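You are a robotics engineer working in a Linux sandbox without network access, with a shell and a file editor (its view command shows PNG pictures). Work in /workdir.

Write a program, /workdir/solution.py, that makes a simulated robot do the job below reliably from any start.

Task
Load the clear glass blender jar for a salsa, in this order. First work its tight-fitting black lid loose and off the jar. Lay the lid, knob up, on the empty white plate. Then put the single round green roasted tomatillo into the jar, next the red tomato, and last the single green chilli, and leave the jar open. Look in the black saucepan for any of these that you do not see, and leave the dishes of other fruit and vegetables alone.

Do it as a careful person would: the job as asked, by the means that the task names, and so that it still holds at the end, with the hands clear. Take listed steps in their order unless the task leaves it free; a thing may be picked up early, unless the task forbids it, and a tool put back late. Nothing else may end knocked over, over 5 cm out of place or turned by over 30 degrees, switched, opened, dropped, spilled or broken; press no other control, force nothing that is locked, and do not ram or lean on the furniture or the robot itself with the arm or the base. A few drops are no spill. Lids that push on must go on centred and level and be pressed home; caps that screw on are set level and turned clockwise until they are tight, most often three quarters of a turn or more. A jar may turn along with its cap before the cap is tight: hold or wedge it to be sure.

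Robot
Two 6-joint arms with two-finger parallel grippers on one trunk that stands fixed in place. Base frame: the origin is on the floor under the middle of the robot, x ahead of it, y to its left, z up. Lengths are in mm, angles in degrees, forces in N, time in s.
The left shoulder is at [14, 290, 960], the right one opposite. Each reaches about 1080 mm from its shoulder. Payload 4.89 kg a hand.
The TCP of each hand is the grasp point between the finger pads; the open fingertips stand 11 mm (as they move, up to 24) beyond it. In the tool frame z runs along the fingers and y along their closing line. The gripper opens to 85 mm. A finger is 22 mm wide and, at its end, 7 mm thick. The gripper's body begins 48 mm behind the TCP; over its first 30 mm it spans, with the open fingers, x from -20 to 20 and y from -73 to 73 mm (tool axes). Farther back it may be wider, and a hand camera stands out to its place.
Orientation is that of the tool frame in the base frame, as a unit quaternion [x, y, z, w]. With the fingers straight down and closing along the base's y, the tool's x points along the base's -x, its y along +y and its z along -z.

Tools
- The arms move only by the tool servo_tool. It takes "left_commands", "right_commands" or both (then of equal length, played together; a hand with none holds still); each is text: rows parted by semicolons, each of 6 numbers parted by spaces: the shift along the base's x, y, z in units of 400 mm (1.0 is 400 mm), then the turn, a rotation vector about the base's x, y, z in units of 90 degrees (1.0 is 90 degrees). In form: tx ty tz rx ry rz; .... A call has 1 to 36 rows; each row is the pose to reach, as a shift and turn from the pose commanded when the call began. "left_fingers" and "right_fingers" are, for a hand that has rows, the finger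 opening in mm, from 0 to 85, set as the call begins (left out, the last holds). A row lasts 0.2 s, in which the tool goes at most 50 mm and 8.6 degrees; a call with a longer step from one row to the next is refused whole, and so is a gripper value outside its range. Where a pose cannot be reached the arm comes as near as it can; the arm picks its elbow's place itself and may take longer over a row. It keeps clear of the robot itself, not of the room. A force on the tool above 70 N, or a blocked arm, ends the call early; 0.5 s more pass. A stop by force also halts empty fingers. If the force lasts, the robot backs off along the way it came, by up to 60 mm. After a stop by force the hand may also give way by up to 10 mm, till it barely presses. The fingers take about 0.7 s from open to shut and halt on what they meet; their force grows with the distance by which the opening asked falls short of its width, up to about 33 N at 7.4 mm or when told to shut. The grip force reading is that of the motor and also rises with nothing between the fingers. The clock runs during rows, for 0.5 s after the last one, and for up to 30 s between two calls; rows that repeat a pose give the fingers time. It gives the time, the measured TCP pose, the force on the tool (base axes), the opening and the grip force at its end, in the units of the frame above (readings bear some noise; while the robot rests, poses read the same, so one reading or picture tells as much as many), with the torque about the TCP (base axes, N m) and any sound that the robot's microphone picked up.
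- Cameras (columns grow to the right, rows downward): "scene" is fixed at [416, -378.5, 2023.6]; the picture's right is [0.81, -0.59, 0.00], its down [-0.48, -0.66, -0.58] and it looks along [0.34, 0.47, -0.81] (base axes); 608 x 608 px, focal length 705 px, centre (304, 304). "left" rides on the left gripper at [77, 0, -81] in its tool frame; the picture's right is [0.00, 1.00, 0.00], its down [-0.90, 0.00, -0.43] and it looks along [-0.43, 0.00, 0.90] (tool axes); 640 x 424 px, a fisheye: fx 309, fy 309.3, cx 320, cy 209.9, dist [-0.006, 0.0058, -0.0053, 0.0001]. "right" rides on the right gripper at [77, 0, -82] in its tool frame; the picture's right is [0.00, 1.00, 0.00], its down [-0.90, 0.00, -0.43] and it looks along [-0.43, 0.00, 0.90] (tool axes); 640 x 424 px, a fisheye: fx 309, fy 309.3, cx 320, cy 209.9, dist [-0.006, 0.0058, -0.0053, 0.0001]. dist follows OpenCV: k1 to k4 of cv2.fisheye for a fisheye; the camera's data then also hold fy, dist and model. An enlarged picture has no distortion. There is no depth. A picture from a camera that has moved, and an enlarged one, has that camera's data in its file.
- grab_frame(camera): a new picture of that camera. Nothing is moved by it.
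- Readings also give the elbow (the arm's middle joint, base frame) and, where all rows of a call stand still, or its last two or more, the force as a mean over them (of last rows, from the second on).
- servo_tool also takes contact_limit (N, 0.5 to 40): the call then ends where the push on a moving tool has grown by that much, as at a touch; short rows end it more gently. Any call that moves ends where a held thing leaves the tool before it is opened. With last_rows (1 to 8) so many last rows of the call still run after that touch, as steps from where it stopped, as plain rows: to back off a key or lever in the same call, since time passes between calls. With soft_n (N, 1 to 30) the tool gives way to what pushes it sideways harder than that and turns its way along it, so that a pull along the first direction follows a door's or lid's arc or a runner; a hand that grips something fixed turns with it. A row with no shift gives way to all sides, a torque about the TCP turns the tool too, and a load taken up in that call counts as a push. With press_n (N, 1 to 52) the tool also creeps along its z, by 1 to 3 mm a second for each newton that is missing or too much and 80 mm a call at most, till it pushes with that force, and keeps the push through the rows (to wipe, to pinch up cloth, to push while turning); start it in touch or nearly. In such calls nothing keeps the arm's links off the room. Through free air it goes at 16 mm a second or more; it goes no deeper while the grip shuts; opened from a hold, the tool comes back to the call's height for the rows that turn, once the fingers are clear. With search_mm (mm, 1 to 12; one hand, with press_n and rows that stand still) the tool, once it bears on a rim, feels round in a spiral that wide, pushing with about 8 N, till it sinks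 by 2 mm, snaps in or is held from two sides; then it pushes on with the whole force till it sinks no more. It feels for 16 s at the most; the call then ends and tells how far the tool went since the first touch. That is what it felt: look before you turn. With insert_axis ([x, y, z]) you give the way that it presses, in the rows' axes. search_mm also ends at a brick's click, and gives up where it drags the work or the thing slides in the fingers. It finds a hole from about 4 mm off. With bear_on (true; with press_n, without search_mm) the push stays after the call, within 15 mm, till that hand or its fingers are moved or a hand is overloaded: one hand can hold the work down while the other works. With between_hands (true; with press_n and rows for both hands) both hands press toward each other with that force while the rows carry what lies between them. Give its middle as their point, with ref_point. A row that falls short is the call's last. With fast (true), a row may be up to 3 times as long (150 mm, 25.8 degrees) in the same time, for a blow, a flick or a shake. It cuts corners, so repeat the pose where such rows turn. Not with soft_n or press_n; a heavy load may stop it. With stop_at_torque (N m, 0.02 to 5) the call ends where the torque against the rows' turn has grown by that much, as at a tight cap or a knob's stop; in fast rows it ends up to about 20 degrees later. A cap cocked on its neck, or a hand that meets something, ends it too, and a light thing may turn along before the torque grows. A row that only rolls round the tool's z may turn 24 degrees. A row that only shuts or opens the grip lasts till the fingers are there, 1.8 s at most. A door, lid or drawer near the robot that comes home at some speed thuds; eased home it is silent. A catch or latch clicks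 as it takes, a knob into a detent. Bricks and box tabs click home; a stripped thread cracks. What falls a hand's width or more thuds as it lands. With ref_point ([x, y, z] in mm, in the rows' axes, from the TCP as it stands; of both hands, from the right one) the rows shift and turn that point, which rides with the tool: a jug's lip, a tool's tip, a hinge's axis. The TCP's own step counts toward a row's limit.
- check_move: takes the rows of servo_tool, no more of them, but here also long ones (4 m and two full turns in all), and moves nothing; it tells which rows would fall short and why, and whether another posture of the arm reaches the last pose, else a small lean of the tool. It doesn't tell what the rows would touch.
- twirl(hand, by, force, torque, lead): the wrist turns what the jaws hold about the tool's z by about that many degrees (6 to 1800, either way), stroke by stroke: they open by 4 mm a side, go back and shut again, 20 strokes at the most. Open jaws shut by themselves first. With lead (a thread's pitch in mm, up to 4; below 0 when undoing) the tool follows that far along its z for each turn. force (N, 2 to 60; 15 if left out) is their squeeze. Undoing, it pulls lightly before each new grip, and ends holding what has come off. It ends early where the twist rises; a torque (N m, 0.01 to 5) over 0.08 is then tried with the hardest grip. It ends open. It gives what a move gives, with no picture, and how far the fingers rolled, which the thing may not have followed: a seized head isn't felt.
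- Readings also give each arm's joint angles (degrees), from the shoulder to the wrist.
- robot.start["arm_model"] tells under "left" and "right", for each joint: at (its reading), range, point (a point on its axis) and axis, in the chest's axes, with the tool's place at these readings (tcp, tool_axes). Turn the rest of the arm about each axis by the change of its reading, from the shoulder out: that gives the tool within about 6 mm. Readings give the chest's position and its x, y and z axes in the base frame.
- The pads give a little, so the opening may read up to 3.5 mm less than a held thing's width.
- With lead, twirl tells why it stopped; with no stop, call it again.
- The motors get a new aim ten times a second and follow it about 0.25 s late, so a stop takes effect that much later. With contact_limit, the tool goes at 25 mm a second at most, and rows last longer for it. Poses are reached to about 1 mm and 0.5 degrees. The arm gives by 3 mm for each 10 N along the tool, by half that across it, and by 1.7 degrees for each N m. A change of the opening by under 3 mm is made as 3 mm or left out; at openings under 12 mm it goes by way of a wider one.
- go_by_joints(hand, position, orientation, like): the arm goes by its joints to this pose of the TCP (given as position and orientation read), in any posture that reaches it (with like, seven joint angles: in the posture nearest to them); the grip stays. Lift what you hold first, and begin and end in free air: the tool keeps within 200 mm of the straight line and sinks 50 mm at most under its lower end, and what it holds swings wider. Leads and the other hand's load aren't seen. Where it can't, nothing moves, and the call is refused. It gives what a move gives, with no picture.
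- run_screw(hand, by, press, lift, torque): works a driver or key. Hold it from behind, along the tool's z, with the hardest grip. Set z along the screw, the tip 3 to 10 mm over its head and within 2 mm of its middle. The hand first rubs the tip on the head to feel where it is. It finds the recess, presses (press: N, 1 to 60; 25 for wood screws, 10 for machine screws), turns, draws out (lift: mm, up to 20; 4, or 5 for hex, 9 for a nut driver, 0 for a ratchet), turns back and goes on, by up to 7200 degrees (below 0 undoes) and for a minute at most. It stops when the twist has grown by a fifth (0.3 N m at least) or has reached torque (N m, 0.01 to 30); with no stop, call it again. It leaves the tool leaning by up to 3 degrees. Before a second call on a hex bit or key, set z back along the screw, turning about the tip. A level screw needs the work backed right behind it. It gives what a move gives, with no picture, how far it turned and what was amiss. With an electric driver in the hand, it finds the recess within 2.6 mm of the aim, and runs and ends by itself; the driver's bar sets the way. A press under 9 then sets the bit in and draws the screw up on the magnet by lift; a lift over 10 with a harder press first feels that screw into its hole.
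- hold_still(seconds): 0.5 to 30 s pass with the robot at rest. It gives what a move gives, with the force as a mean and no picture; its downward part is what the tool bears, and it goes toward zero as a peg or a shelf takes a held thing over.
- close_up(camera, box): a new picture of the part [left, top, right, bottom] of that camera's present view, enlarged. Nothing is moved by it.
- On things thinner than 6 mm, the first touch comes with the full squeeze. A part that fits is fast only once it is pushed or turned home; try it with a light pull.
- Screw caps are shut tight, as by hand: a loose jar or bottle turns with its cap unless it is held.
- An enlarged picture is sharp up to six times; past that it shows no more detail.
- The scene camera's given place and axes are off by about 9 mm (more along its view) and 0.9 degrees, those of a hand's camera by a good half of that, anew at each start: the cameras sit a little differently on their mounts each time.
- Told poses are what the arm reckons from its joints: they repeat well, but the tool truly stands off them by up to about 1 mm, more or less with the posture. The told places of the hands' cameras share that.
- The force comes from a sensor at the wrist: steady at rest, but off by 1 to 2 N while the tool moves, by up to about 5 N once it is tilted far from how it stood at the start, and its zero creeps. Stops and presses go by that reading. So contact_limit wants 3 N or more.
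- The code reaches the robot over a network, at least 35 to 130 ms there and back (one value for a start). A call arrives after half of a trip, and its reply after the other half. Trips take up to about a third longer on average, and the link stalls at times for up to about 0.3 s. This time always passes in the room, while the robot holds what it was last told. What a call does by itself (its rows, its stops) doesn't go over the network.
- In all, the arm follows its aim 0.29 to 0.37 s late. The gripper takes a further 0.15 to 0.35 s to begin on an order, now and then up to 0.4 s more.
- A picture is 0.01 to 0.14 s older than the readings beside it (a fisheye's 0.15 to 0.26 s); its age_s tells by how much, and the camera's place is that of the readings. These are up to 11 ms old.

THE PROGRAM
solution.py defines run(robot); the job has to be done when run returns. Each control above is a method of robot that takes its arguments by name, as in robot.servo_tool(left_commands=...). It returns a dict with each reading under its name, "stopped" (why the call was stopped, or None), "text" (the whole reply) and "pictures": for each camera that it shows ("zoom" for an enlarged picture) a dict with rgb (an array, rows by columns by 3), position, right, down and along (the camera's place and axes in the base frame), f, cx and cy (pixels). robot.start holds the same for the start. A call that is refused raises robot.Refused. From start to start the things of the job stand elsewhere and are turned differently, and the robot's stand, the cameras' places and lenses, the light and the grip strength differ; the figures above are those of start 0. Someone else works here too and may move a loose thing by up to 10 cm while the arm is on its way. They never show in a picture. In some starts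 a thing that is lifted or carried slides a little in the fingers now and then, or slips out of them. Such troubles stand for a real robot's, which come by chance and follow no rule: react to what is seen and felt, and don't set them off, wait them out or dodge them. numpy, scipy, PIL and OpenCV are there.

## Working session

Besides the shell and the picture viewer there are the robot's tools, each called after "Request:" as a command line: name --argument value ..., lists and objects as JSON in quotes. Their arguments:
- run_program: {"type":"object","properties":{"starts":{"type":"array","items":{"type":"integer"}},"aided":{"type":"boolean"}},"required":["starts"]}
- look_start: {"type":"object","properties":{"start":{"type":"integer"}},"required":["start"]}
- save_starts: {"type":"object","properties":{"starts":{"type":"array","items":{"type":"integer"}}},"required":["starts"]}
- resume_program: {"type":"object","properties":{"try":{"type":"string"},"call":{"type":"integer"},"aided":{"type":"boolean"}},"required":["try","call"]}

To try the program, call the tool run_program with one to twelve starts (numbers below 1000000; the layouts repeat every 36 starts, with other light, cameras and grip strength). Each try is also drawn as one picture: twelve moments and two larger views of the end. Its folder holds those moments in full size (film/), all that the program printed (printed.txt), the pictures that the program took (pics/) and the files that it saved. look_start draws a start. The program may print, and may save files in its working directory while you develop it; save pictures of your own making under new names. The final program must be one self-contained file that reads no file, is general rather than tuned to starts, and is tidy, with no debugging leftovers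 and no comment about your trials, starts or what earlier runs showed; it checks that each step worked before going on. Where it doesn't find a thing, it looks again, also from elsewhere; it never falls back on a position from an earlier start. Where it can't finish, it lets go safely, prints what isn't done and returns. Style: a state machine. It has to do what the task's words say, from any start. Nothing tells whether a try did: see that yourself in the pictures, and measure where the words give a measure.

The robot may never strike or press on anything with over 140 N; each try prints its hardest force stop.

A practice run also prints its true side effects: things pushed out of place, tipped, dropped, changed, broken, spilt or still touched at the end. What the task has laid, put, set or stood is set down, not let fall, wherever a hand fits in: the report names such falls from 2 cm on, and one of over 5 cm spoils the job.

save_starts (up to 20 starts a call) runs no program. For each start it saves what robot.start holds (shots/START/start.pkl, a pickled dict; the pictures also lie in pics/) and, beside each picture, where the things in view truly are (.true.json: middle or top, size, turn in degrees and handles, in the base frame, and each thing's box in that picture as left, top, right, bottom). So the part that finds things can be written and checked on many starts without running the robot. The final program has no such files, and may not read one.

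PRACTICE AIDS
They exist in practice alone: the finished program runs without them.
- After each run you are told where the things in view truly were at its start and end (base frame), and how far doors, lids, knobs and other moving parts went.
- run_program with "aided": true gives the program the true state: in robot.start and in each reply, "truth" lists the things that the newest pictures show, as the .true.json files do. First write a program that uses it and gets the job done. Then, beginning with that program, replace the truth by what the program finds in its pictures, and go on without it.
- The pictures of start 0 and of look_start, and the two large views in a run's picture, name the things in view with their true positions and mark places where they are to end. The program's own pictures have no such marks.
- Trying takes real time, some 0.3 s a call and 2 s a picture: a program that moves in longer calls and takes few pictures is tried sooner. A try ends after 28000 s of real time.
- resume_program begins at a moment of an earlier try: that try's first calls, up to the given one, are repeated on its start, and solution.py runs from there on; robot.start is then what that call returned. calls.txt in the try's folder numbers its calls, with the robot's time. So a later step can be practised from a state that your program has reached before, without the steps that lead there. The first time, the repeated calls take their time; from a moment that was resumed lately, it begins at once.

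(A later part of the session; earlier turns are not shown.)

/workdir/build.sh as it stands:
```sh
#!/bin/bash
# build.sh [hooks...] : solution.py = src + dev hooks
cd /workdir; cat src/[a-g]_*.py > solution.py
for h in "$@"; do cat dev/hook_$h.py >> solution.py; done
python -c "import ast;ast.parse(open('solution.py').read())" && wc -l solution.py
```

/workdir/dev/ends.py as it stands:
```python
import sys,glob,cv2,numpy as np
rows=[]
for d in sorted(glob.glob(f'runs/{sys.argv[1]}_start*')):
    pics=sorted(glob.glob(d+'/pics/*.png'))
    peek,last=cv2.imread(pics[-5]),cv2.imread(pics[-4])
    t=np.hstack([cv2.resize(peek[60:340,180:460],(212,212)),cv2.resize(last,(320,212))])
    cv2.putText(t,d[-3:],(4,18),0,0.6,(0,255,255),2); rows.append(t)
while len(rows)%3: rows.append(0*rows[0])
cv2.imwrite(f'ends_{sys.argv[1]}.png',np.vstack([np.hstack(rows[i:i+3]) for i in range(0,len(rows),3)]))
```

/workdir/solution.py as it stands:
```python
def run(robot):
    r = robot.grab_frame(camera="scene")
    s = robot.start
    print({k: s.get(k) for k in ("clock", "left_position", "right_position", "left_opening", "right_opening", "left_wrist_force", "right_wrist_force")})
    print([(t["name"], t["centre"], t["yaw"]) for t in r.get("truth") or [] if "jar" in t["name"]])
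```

Request:
resume_program --try "063_start309" --call 76 --aided true

```text
start 309: the program ran to its end; ended at 107 s after 1 calls; force stops 0; side effects: blender jar was pushed out of place; blender jar/cap is still touched; picture: runs/067_start309/film.png
truly, at the start (base frame, mm): blender jar middle [797.0, 115.0, 1017.0], turned -20.0 degrees; blender lid middle [774.0, 124.0, 1150.0], turned -20.0 degrees; enamel plate middle [823.0, 396.0, 911.0], turned 7.0 degrees; roasted tomatillo middle [939.0, -285.0, 964.0], turned -93.0 degrees; plum tomato middle [901.0, -205.0, 972.0], turned -95.0 degrees; jalapeno chilli middle [1036.0, 528.0, 911.0], turned -93.0 degrees
truly, at the end (base frame, mm): blender jar middle [871.0, 79.0, 1017.0], turned -76.0 degrees; blender lid middle [823.0, 396.0, 987.0], turned -90.0 degrees; enamel plate middle [823.0, 396.0, 911.0], turned 7.0 degrees; roasted tomatillo middle [939.0, -285.0, 964.0], turned -93.0 degrees; plum tomato middle [901.0, -205.0, 972.0], turned -95.0 degrees; jalapeno chilli middle [1036.0, 528.0, 911.0], turned -93.0 degrees; blender rotor middle [866.0, 103.0, 928.0], turned to -0.0 degrees (shut 0.0, open 360.0); pot drawer middle [904.0, 192.0, 750.0], slid to 0.0 (shut 0.0, open 350.0); water bottle middle [1160.0, 276.0, 1040.0], turned 180.0 degrees; ceramic goose middle [1184.0, 478.0, 1034.0], turned -118.0 degrees; pan drawer middle [903.0, 670.0, 750.0], slid to 0.0 (shut 0.0, open 350.0); lid middle [1160.0, 276.0, 1168.0], turned 180.0 degrees
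truly, parts that move: blender rotor turns from 0 (shut) to 360 (open) degrees: -0 at the start, -0 to -0 on the way, -0 at the end; pot drawer slides from 0 (shut) to 350 (open) mm: 0 at the start, 0 to 0 on the way, 0 at the end; pan drawer slides from 0 (shut) to 350 (open) mm: 0 at the start, 0 to 0 on the way, 0 at the end
{'clock': 107.2, 'left_position': [821.5, 399.0, 1016.9], 'right_position': [619.7, -19.8, 1370.0], 'left_opening': 38.9, 'right_opening': 84.8, 'left_wrist_force': [-0.3, 0.1, -0.2], 'right_wrist_force': [0.3, -0.3, 0.2]}
[('blender jar', [871.0, 79.0, 1017.0], -76.0)]
```

```bash
cd /workdir && ./build.sh && md5sum solution.py final_063.py
```

```text
1976 solution.py
c1744af1c37e122fd423ac63a8c43df4  solution.py
c1744af1c37e122fd423ac63a8c43df4  final_063.py
```

Request:
run_program --starts '[312,313,314,315,316,317,318,319,320,321,322,323]'

```text
start 312: the program ran to its end; ended at 281 s after 205 calls; force stops 0; side effects: none; picture: runs/068_start312/film.png
truly, at the start (base frame, mm): blender jar middle [896.0, 54.0, 1017.0], turned 47.0 degrees; blender lid middle [880.0, 37.0, 1150.0], turned 47.0 degrees; enamel plate middle [782.0, 593.0, 911.0], turned -9.0 degrees; roasted tomatillo middle [889.0, -285.0, 964.0], turned -93.0 degrees; plum tomato middle [851.0, -205.0, 972.0], turned -95.0 degrees; jalapeno chilli middle [740.0, 261.0, 911.0], turned -163.0 degrees
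truly, at the end (base frame, mm): blender jar middle [933.0, 89.0, 1017.0], turned 46.0 degrees; blender lid middle [782.0, 594.0, 927.0], turned 147.0 degrees; enamel plate middle [782.0, 593.0, 911.0], turned -9.0 degrees; roasted tomatillo middle [895.0, 59.0, 936.0], turned -31.0 degrees; plum tomato middle [938.0, 68.0, 948.0], turned -98.0 degrees; jalapeno chilli middle [900.0, 94.0, 941.0], turned -148.0 degrees; saucepan middle [903.0, -308.0, 1005.0], turned -52.0 degrees
truly, parts that move: blender rotor turns from 0 (shut) to 360 (open) degrees: -0 at the start, -4.9 to -0 on the way, -4.9 at the end; pot drawer slides from 0 (shut) to 350 (open) mm: 0 at the start, 0 to 0 on the way, 0 at the end; oven knob turns from 0 (shut) to 240 (open) degrees: 0 at the start, 0 to 0 on the way, 0 at the end; pan drawer slides from 0 (shut) to 350 (open) mm: 0 at the start, 0 to 0 on the way, 0 at the end; oven light button slides from 0 (shut) to 4 (open) mm: -0 at the start, -0 to -0 on the way, -0 at the end; front left burner knob turns from 0 (shut) to 160 (open) degrees: 0 at the start, 0 to 0 on the way, 0 at the end; back left burner knob turns from 0 (shut) to 160 (open) degrees: 0 at the start, 0 to 0 on the way, 0 at the end; centre burner knob turns from 0 (shut) to 160 (open) degrees: 0 at the start, 0 to 0 on the way, 0 at the end
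The jar is loaded and open.

start 313: the program ran to its end; ended at 240 s after 157 calls; force stops 0; side effects: none; picture: runs/068_start313/film.png
truly, at the start (base frame, mm): blender jar middle [721.0, 9.0, 1017.0], turned -70.0 degrees; blender lid middle [713.0, 32.0, 1150.0], turned -70.0 degrees; enamel plate middle [718.0, 511.0, 911.0], turned -179.0 degrees; roasted tomatillo middle [839.0, -335.0, 964.0], turned -93.0 degrees; plum tomato middle [801.0, -255.0, 972.0], turned -95.0 degrees; jalapeno chilli middle [880.0, 286.0, 911.0], turned 120.0 degrees
truly, at the end (base frame, mm): blender jar middle [720.0, 9.0, 1017.0], turned -70.0 degrees; blender lid middle [717.0, 511.0, 927.0], turned -71.0 degrees; enamel plate middle [718.0, 511.0, 911.0], turned -179.0 degrees; roasted tomatillo middle [683.0, 31.0, 939.0], turned -140.0 degrees; plum tomato middle [731.0, 21.0, 947.0], turned -118.0 degrees; jalapeno chilli middle [716.0, 53.0, 934.0], turned -15.0 degrees; saucepan middle [853.0, -358.0, 1005.0], turned -52.0 degrees
truly, parts that move: blender rotor turns from 0 (shut) to 360 (open) degrees: -0 at the start, -13.8 to 0.1 on the way, -13.8 at the end; oven knob turns from 0 (shut) to 240 (open) degrees: 0 at the start, 0 to 0 on the way, 0 at the end; oven light button slides from 0 (shut) to 4 (open) mm: -0 at the start, -0 to -0 on the way, -0 at the end; front left burner knob turns from 0 (shut) to 160 (open) degrees: 0 at the start, 0 to 0 on the way, 0 at the end; pot drawer slides from 0 (shut) to 350 (open) mm: 0 at the start, 0 to 0 on the way, 0 at the end; pan drawer slides from 0 (shut) to 350 (open) mm: 0 at the start, 0 to 0 on the way, 0 at the end; back left burner knob turns from 0 (shut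) to 160 (open) degrees: 0 at the start, 0 to 0 on the way, 0 at the end
The jar is loaded and open.

start 314: the program ran to its end; ended at 288 s after 207 calls; force stops 0; side effects: none; picture: runs/068_start314/film.png
truly, at the start (base frame, mm): blender jar middle [961.0, 144.0, 1017.0], turned 55.0 degrees; blender lid middle [947.0, 125.0, 1150.0], turned 55.0 degrees; enamel plate middle [865.0, 643.0, 911.0], turned 0.0 degrees; roasted tomatillo middle [939.0, -285.0, 964.0], turned -93.0 degrees; plum tomato middle [901.0, -205.0, 972.0], turned -95.0 degrees; jalapeno chilli middle [1034.0, 487.0, 911.0], turned -83.0 degrees
truly, at the end (base frame, mm): blender jar middle [957.0, 144.0, 1017.0], turned 50.0 degrees; blender lid middle [863.0, 644.0, 927.0], turned 171.0 degrees; enamel plate middle [865.0, 643.0, 911.0], turned 0.0 degrees; roasted tomatillo middle [934.0, 105.0, 936.0], turned 18.0 degrees; plum tomato middle [953.0, 144.0, 949.0], turned -43.0 degrees; jalapeno chilli middle [943.0, 99.0, 957.0], turned -176.0 degrees
truly, parts that move: blender rotor turns from 0 (shut) to 360 (open) degrees: -0 at the start, -0.6 to -0 on the way, -0.6 at the end; pot drawer slides from 0 (shut) to 350 (open) mm: 0 at the start, 0 to 0 on the way, 0 at the end; oven knob turns from 0 (shut) to 240 (open) degrees: 0 at the start, 0 to 0 on the way, 0 at the end; pan drawer slides from 0 (shut) to 350 (open) mm: 0 at the start, 0 to 0 on the way, 0 at the end; oven light button slides from 0 (shut) to 4 (open) mm: -0 at the start, -0 to -0 on the way, -0 at the end; front left burner knob turns from 0 (shut) to 160 (open) degrees: 0 at the start, 0 to 0 on the way, 0 at the end; back left burner knob turns from 0 (shut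) to 160 (open) degrees: 0 at the start, 0 to 0 on the way, 0 at the end; centre burner knob turns from 0 (shut) to 160 (open) degrees: 0 at the start, 0 to 0 on the way, 0 at the end
The jar is loaded and open.

start 315: the program ran to its end; ended at 343 s after 246 calls; force stops 0; side effects: none; picture: runs/068_start315/film.png
truly, at the start (base frame, mm): blender jar middle [792.0, 121.0, 1017.0], turned 103.0 degrees; blender lid middle [797.0, 98.0, 1150.0], turned 103.0 degrees; enamel plate middle [768.0, 465.0, 911.0], turned 164.0 degrees; roasted tomatillo middle [889.0, -485.0, 964.0], turned -93.0 degrees; plum tomato middle [850.0, -405.0, 972.0], turned -95.0 degrees; jalapeno chilli middle [964.0, 8.0, 911.0], turned 140.0 degrees
truly, at the end (base frame, mm): blender jar middle [792.0, 123.0, 1017.0], turned 107.0 degrees; blender lid middle [768.0, 464.0, 927.0], turned 149.0 degrees; enamel plate middle [768.0, 465.0, 911.0], turned 164.0 degrees; roasted tomatillo middle [777.0, 115.0, 938.0], turned 159.0 degrees; plum tomato middle [812.0, 82.0, 948.0], turned -125.0 degrees; jalapeno chilli middle [797.0, 115.0, 960.0], turned -141.0 degrees
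truly, parts that move: blender rotor turns from 0 (shut) to 360 (open) degrees: -0 at the start, -13.6 to -0 on the way, -13.5 at the end; pot drawer slides from 0 (shut) to 350 (open) mm: 0 at the start, 0 to 0 on the way, 0 at the end; pan drawer slides from 0 (shut) to 350 (open) mm: 0 at the start, 0 to 0 on the way, 0 at the end; oven light button slides from 0 (shut) to 4 (open) mm: -0 at the start, -0 to -0 on the way, -0 at the end; oven knob turns from 0 (shut) to 240 (open) degrees: 0 at the start, 0 to 0 on the way, 0 at the end; front left burner knob turns from 0 (shut) to 160 (open) degrees: 0 at the start, 0 to 0 on the way, 0 at the end; back left burner knob turns from 0 (shut) to 160 (open) degrees: 0 at the start, 0 to 0 on the way, 0 at the end; centre burner knob turns from 0 (shut) to 160 (open) degrees: 0 at the start, 0 to 0 on the way, 0 at the end
The jar is loaded and open.

start 316: the program ran to its end; ended at 275 s after 193 calls; force stops 0; side effects: none; picture: runs/068_start316/film.png
truly, at the start (base frame, mm): blender jar middle [881.0, -33.0, 1017.0], turned 55.0 degrees; blender lid middle [867.0, -53.0, 1150.0], turned 55.0 degrees; enamel plate middle [697.0, 401.0, 911.0], turned -166.0 degrees; roasted tomatillo middle [839.0, -434.0, 964.0], turned -93.0 degrees; plum tomato middle [801.0, -355.0, 972.0], turned -95.0 degrees; jalapeno chilli middle [961.0, 202.0, 911.0], turned 141.0 degrees
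truly, at the end (base frame, mm): blender jar middle [879.0, -41.0, 1017.0], turned 54.0 degrees; blender lid middle [699.0, 401.0, 927.0], turned 135.0 degrees; enamel plate middle [697.0, 401.0, 911.0], turned -166.0 degrees; roasted tomatillo middle [880.0, -40.0, 937.0], turned -21.0 degrees; plum tomato middle [855.0, -78.0, 949.0], turned -27.0 degrees; jalapeno chilli middle [889.0, -51.0, 963.0], turned 113.0 degrees
truly, parts that move: blender rotor turns from 0 (shut) to 360 (open) degrees: -0 at the start, -1 to -0 on the way, -0.5 at the end; pot drawer slides from 0 (shut) to 350 (open) mm: 0 at the start, 0 to 0 on the way, 0 at the end; oven knob turns from 0 (shut) to 240 (open) degrees: 0 at the start, 0 to 0 on the way, 0 at the end; pan drawer slides from 0 (shut) to 350 (open) mm: 0 at the start, 0 to 0 on the way, 0 at the end; oven light button slides from 0 (shut) to 4 (open) mm: -0 at the start, -0 to -0 on the way, -0 at the end; front left burner knob turns from 0 (shut) to 160 (open) degrees: 0 at the start, 0 to 0 on the way, 0 at the end; back left burner knob turns from 0 (shut) to 160 (open) degrees: 0 at the start, 0 to 0 on the way, 0 at the end; centre burner knob turns from 0 (shut) to 160 (open) degrees: 0 at the start, 0 to 0 on the way, 0 at the end
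The jar is loaded and open.

start 317: the program ran to its end; ended at 229 s after 159 calls; force stops 0; side effects: none; picture: runs/068_start317/film.png
truly, at the start (base frame, mm): blender jar middle [780.0, -39.0, 1017.0], turned 133.0 degrees; blender lid middle [797.0, -56.0, 1150.0], turned 133.0 degrees; enamel plate middle [802.0, 386.0, 911.0], turned 56.0 degrees; roasted tomatillo middle [889.0, -385.0, 964.0], turned -93.0 degrees; plum tomato middle [851.0, -305.0, 972.0], turned -95.0 degrees; jalapeno chilli middle [995.0, -4.0, 911.0], turned 138.0 degrees
truly, at the end (base frame, mm): blender jar middle [781.0, -39.0, 1017.0], turned 134.0 degrees; blender lid middle [801.0, 383.0, 927.0], turned 144.0 degrees; enamel plate middle [802.0, 386.0, 911.0], turned 56.0 degrees; roasted tomatillo middle [781.0, -67.0, 938.0], turned -28.0 degrees; plum tomato middle [817.0, -55.0, 951.0], turned -84.0 degrees; jalapeno chilli middle [766.0, -47.0, 946.0], turned 67.0 degrees
truly, parts that move: blender rotor turns from 0 (shut) to 360 (open) degrees: -0 at the start, -0.7 to 0.2 on the way, -0.6 at the end; pot drawer slides from 0 (shut) to 350 (open) mm: 0 at the start, 0 to 0 on the way, 0 at the end; oven knob turns from 0 (shut) to 240 (open) degrees: 0 at the start, 0 to 0 on the way, 0 at the end; oven light button slides from 0 (shut) to 4 (open) mm: -0 at the start, -0 to -0 on the way, -0 at the end; pan drawer slides from 0 (shut) to 350 (open) mm: 0 at the start, 0 to 0 on the way, 0 at the end; front left burner knob turns from 0 (shut) to 160 (open) degrees: 0 at the start, 0 to 0 on the way, 0 at the end; back left burner knob turns from 0 (shut) to 160 (open) degrees: 0 at the start, 0 to 0 on the way, 0 at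 the end; centre burner knob turns from 0 (shut) to 160 (open) degrees: 0 at the start, 0 to 0 on the way, 0 at the end
The jar is loaded and open.

start 318: the program ran to its end; ended at 243 s after 186 calls; force stops 0; side effects: none; picture: runs/068_start318/film.png
truly, at the start (base frame, mm): blender jar middle [804.0, 106.0, 1017.0], turned -28.0 degrees; blender lid middle [783.0, 118.0, 1150.0], turned -28.0 degrees; enamel plate middle [884.0, 362.0, 911.0], turned -161.0 degrees; roasted tomatillo middle [939.0, -285.0, 964.0], turned -93.0 degrees; plum tomato middle [901.0, -205.0, 972.0], turned -95.0 degrees; jalapeno chilli middle [980.0, 79.0, 911.0], turned -101.0 degrees
truly, at the end (base frame, mm): blender jar middle [805.0, 106.0, 1017.0], turned -28.0 degrees; blender lid middle [883.0, 363.0, 927.0], turned -79.0 degrees; enamel plate middle [884.0, 362.0, 911.0], turned -161.0 degrees; roasted tomatillo middle [791.0, 140.0, 936.0], turned 31.0 degrees; plum tomato middle [784.0, 103.0, 954.0], turned -133.0 degrees; jalapeno chilli middle [809.0, 153.0, 982.0], turned 36.0 degrees
truly, parts that move: blender rotor turns from 0 (shut) to 360 (open) degrees: -0 at the start, -7.8 to 0.1 on the way, -7.8 at the end; oven knob turns from 0 (shut) to 240 (open) degrees: 0 at the start, 0 to 0 on the way, 0 at the end; oven light button slides from 0 (shut) to 4 (open) mm: -0 at the start, -0 to -0 on the way, -0 at the end; front left burner knob turns from 0 (shut) to 160 (open) degrees: 0 at the start, 0 to 0 on the way, 0 at the end; pot drawer slides from 0 (shut) to 350 (open) mm: 0 at the start, 0 to 0 on the way, 0 at the end; pan drawer slides from 0 (shut) to 350 (open) mm: 0 at the start, 0 to 0 on the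 way, 0 at the end; back left burner knob turns from 0 (shut) to 160 (open) degrees: 0 at the start, 0 to 0 on the way, 0 at the end; centre burner knob turns from 0 (shut) to 160 (open) degrees: 0 at the start, 0 to 0 on the way, 0 at the end
The jar is loaded and open.

start 319: the program ran to its end; ended at 231 s after 168 calls; force stops 0; side effects: none; picture: runs/068_start319/film.png
truly, at the start (base frame, mm): blender jar middle [883.0, 79.0, 1017.0], turned 161.0 degrees; blender lid middle [906.0, 72.0, 1150.0], turned 161.0 degrees; enamel plate middle [819.0, 494.0, 911.0], turned -74.0 degrees; roasted tomatillo middle [889.0, -285.0, 964.0], turned -93.0 degrees; plum tomato middle [851.0, -205.0, 972.0], turned -95.0 degrees; jalapeno chilli middle [913.0, 260.0, 911.0], turned 26.0 degrees
truly, at the end (base frame, mm): blender jar middle [884.0, 78.0, 1017.0], turned 162.0 degrees; blender lid middle [817.0, 496.0, 927.0], turned 151.0 degrees; enamel plate middle [819.0, 494.0, 911.0], turned -74.0 degrees; roasted tomatillo middle [913.0, 94.0, 936.0], turned 37.0 degrees; plum tomato middle [918.0, 52.0, 948.0], turned -148.0 degrees; jalapeno chilli middle [886.0, 98.0, 951.0], turned 70.0 degrees; saucepan middle [903.0, -308.0, 1005.0], turned -52.0 degrees
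truly, parts that move: blender rotor turns from 0 (shut) to 360 (open) degrees: -0 at the start, -3.4 to -0 on the way, -3.4 at the end; pot drawer slides from 0 (shut) to 350 (open) mm: 0 at the start, 0 to 0 on the way, 0 at the end; oven knob turns from 0 (shut) to 240 (open) degrees: 0 at the start, 0 to 0 on the way, 0 at the end; oven light button slides from 0 (shut) to 4 (open) mm: -0 at the start, -0 to -0 on the way, -0 at the end; pan drawer slides from 0 (shut) to 350 (open) mm: 0 at the start, 0 to 0 on the way, 0 at the end; front left burner knob turns from 0 (shut) to 160 (open) degrees: 0 at the start, 0 to 0 on the way, 0 at the end; back left burner knob turns from 0 (shut) to 160 (open) degrees: 0 at the start, 0 to 0 on the way, 0 at the end; centre burner knob turns from 0 (shut) to 160 (open) degrees: 0 at the start, 0 to 0 on the way, 0 at the end
The jar is loaded and open.

start 320: the program ran to its end; ended at 262 s after 190 calls; force stops 0; side effects: none; picture: runs/068_start320/film.png
truly, at the start (base frame, mm): blender jar middle [784.0, 143.0, 1017.0], turned 25.0 degrees; blender lid middle [762.0, 133.0, 1150.0], turned 25.0 degrees; enamel plate middle [850.0, 639.0, 911.0], turned 132.0 degrees; roasted tomatillo middle [889.0, -335.0, 964.0], turned -93.0 degrees; plum tomato middle [851.0, -255.0, 972.0], turned -95.0 degrees; jalapeno chilli middle [944.0, 340.0, 911.0], turned -10.0 degrees
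truly, at the end (base frame, mm): blender jar middle [784.0, 134.0, 1017.0], turned 19.0 degrees; blender lid middle [849.0, 637.0, 927.0], turned -33.0 degrees; enamel plate middle [850.0, 639.0, 911.0], turned 132.0 degrees; roasted tomatillo middle [786.0, 119.0, 938.0], turned 127.0 degrees; plum tomato middle [751.0, 145.0, 950.0], turned -160.0 degrees; jalapeno chilli middle [755.0, 105.0, 950.0], turned -7.0 degrees
truly, parts that move: blender rotor turns from 0 (shut) to 360 (open) degrees: -0 at the start, -0.1 to 8 on the way, 8 at the end; pot drawer slides from 0 (shut) to 350 (open) mm: 0 at the start, 0 to 0 on the way, 0 at the end; oven knob turns from 0 (shut) to 240 (open) degrees: 0 at the start, 0 to 0 on the way, 0 at the end; oven light button slides from 0 (shut) to 4 (open) mm: -0 at the start, -0 to -0 on the way, -0 at the end; pan drawer slides from 0 (shut) to 350 (open) mm: 0 at the start, 0 to 0 on the way, 0 at the end; front left burner knob turns from 0 (shut) to 160 (open) degrees: 0 at the start, 0 to 0 on the way, 0 at the end; back left burner knob turns from 0 (shut) to 160 (open) degrees: 0 at the start, 0 to 0 on the way, 0 at the end; centre burner knob turns from 0 (shut) to 160 (open) degrees: 0 at the start, 0 to 0 on the way, 0 at the end
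The jar is loaded and open.

start 321: the program ran to its end; ended at 225 s after 163 calls; force stops 0; side effects: none; picture: runs/068_start321/film.png
truly, at the start (base frame, mm): blender jar middle [855.0, 74.0, 1017.0], turned 142.0 degrees; blender lid middle [874.0, 59.0, 1150.0], turned 142.0 degrees; enamel plate middle [856.0, 715.0, 911.0], turned -31.0 degrees; roasted tomatillo middle [939.0, -284.0, 964.0], turned -93.0 degrees; plum tomato middle [901.0, -205.0, 972.0], turned -95.0 degrees; jalapeno chilli middle [1000.0, 293.0, 911.0], turned -18.0 degrees
truly, at the end (base frame, mm): blender jar middle [855.0, 74.0, 1017.0], turned 142.0 degrees; blender lid middle [855.0, 717.0, 927.0], turned -178.0 degrees; enamel plate middle [856.0, 715.0, 911.0], turned -31.0 degrees; roasted tomatillo middle [862.0, 82.0, 936.0], turned 0.0 degrees; plum tomato middle [863.0, 40.0, 949.0], turned -29.0 degrees; jalapeno chilli middle [894.0, 75.0, 937.0], turned -61.0 degrees
truly, parts that move: blender rotor turns from 0 (shut) to 360 (open) degrees: -0 at the start, -0 to 8 on the way, 7.6 at the end; pot drawer slides from 0 (shut) to 350 (open) mm: 0 at the start, 0 to 0 on the way, 0 at the end; oven knob turns from 0 (shut) to 240 (open) degrees: 0 at the start, 0 to 0 on the way, 0 at the end; oven light button slides from 0 (shut) to 4 (open) mm: -0 at the start, -0 to -0 on the way, -0 at the end; pan drawer slides from 0 (shut) to 350 (open) mm: 0 at the start, 0 to 0 on the way, 0 at the end; front left burner knob turns from 0 (shut) to 160 (open) degrees: 0 at the start, 0 to 0 on the way, 0 at the end; back left burner knob turns from 0 (shut) to 160 (open) degrees: 0 at the start, 0 to 0 on the way, 0 at the end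; centre burner knob turns from 0 (shut) to 160 (open) degrees: 0 at the start, 0 to 0 on the way, 0 at the end
The jar is loaded and open.

start 322: the program ran to its end; ended at 277 s after 206 calls; force stops 0; side effects: none; picture: runs/068_start322/film.png
truly, at the start (base frame, mm): blender jar middle [909.0, 74.0, 1017.0], turned 7.0 degrees; blender lid middle [885.0, 72.0, 1150.0], turned 7.0 degrees; enamel plate middle [809.0, 434.0, 911.0], turned 173.0 degrees; roasted tomatillo middle [939.0, -285.0, 964.0], turned -93.0 degrees; plum tomato middle [901.0, -205.0, 972.0], turned -95.0 degrees; jalapeno chilli middle [1082.0, 232.0, 911.0], turned 152.0 degrees
truly, at the end (base frame, mm): blender jar middle [890.0, 127.0, 1017.0], turned 10.0 degrees; blender lid middle [810.0, 435.0, 927.0], turned -9.0 degrees; enamel plate middle [809.0, 434.0, 911.0], turned 173.0 degrees; roasted tomatillo middle [842.0, 120.0, 937.0], turned -110.0 degrees; plum tomato middle [885.0, 112.0, 948.0], turned -119.0 degrees; jalapeno chilli middle [853.0, 119.0, 968.0], turned -179.0 degrees
truly, parts that move: blender rotor turns from 0 (shut) to 360 (open) degrees: -0 at the start, -6.5 to -0 on the way, -6.5 at the end; pot drawer slides from 0 (shut) to 350 (open) mm: 0 at the start, 0 to 0 on the way, 0 at the end; oven knob turns from 0 (shut) to 240 (open) degrees: 0 at the start, 0 to 0 on the way, 0 at the end; oven light button slides from 0 (shut) to 4 (open) mm: -0 at the start, -0 to -0 on the way, -0 at the end; front left burner knob turns from 0 (shut) to 160 (open) degrees: 0 at the start, 0 to 0 on the way, 0 at the end; pan drawer slides from 0 (shut) to 350 (open) mm: 0 at the start, 0 to 0 on the way, 0 at the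 end; back left burner knob turns from 0 (shut) to 160 (open) degrees: 0 at the start, 0 to 0 on the way, 0 at the end; centre burner knob turns from 0 (shut) to 160 (open) degrees: 0 at the start, 0 to 0 on the way, 0 at the end
The jar is loaded and open.

start 323: the program ran to its end; ended at 240 s after 173 calls; force stops 0; side effects: none; picture: runs/068_start323/film.png
truly, at the start (base frame, mm): blender jar middle [976.0, 80.0, 1017.0], turned -106.0 degrees; blender lid middle [983.0, 104.0, 1150.0], turned -106.0 degrees; enamel plate middle [878.0, 554.0, 911.0], turned 164.0 degrees; roasted tomatillo middle [939.0, -285.0, 964.0], turned -93.0 degrees; plum tomato middle [901.0, -205.0, 972.0], turned -95.0 degrees; jalapeno chilli middle [957.0, 303.0, 911.0], turned 87.0 degrees
truly, at the end (base frame, mm): blender jar middle [977.0, 80.0, 1017.0], turned -105.0 degrees; blender lid middle [880.0, 555.0, 927.0], turned -26.0 degrees; enamel plate middle [878.0, 554.0, 911.0], turned 164.0 degrees; roasted tomatillo middle [1007.0, 93.0, 937.0], turned -76.0 degrees; plum tomato middle [963.0, 107.0, 949.0], turned 71.0 degrees; jalapeno chilli middle [1005.0, 119.0, 956.0], turned -53.0 degrees
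truly, parts that move: blender rotor turns from 0 (shut) to 360 (open) degrees: -0 at the start, -3.2 to 0.4 on the way, -3.2 at the end; oven knob turns from 0 (shut) to 240 (open) degrees: 0 at the start, 0 to 0 on the way, 0 at the end; oven light button slides from 0 (shut) to 4 (open) mm: -0 at the start, -0 to -0 on the way, -0 at the end; pot drawer slides from 0 (shut) to 350 (open) mm: 0 at the start, 0 to 0 on the way, 0 at the end; pan drawer slides from 0 (shut) to 350 (open) mm: 0 at the start, 0 to 0 on the way, 0 at the end; front left burner knob turns from 0 (shut) to 160 (open) degrees: 0 at the start, 0 to 0 on the way, 0 at the end
The jar is loaded and open.
```

```bash
cd /workdir && md5sum solution.py final_063.py runs/068_start323/solution.py && python dev/ends.py 068 && cat runs/063_*/printed.txt runs/068_*/printed.txt | sort | uniq -c && awk 'length>120' solution.py | wc -l && grep -nE "open\(|pickle|truth|import " solution.py
```

```text
c1744af1c37e122fd423ac63a8c43df4  solution.py
c1744af1c37e122fd423ac63a8c43df4  final_063.py
c1744af1c37e122fd423ac63a8c43df4  runs/068_start323/solution.py
     24 The jar is loaded and open.
0
8:import heapq
9:from collections import Counter
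10:from dataclasses import dataclass, field, replace
11:from enum import Enum
13:import cv2
14:import numpy as np
15:from scipy.spatial.transform import Rotation
```

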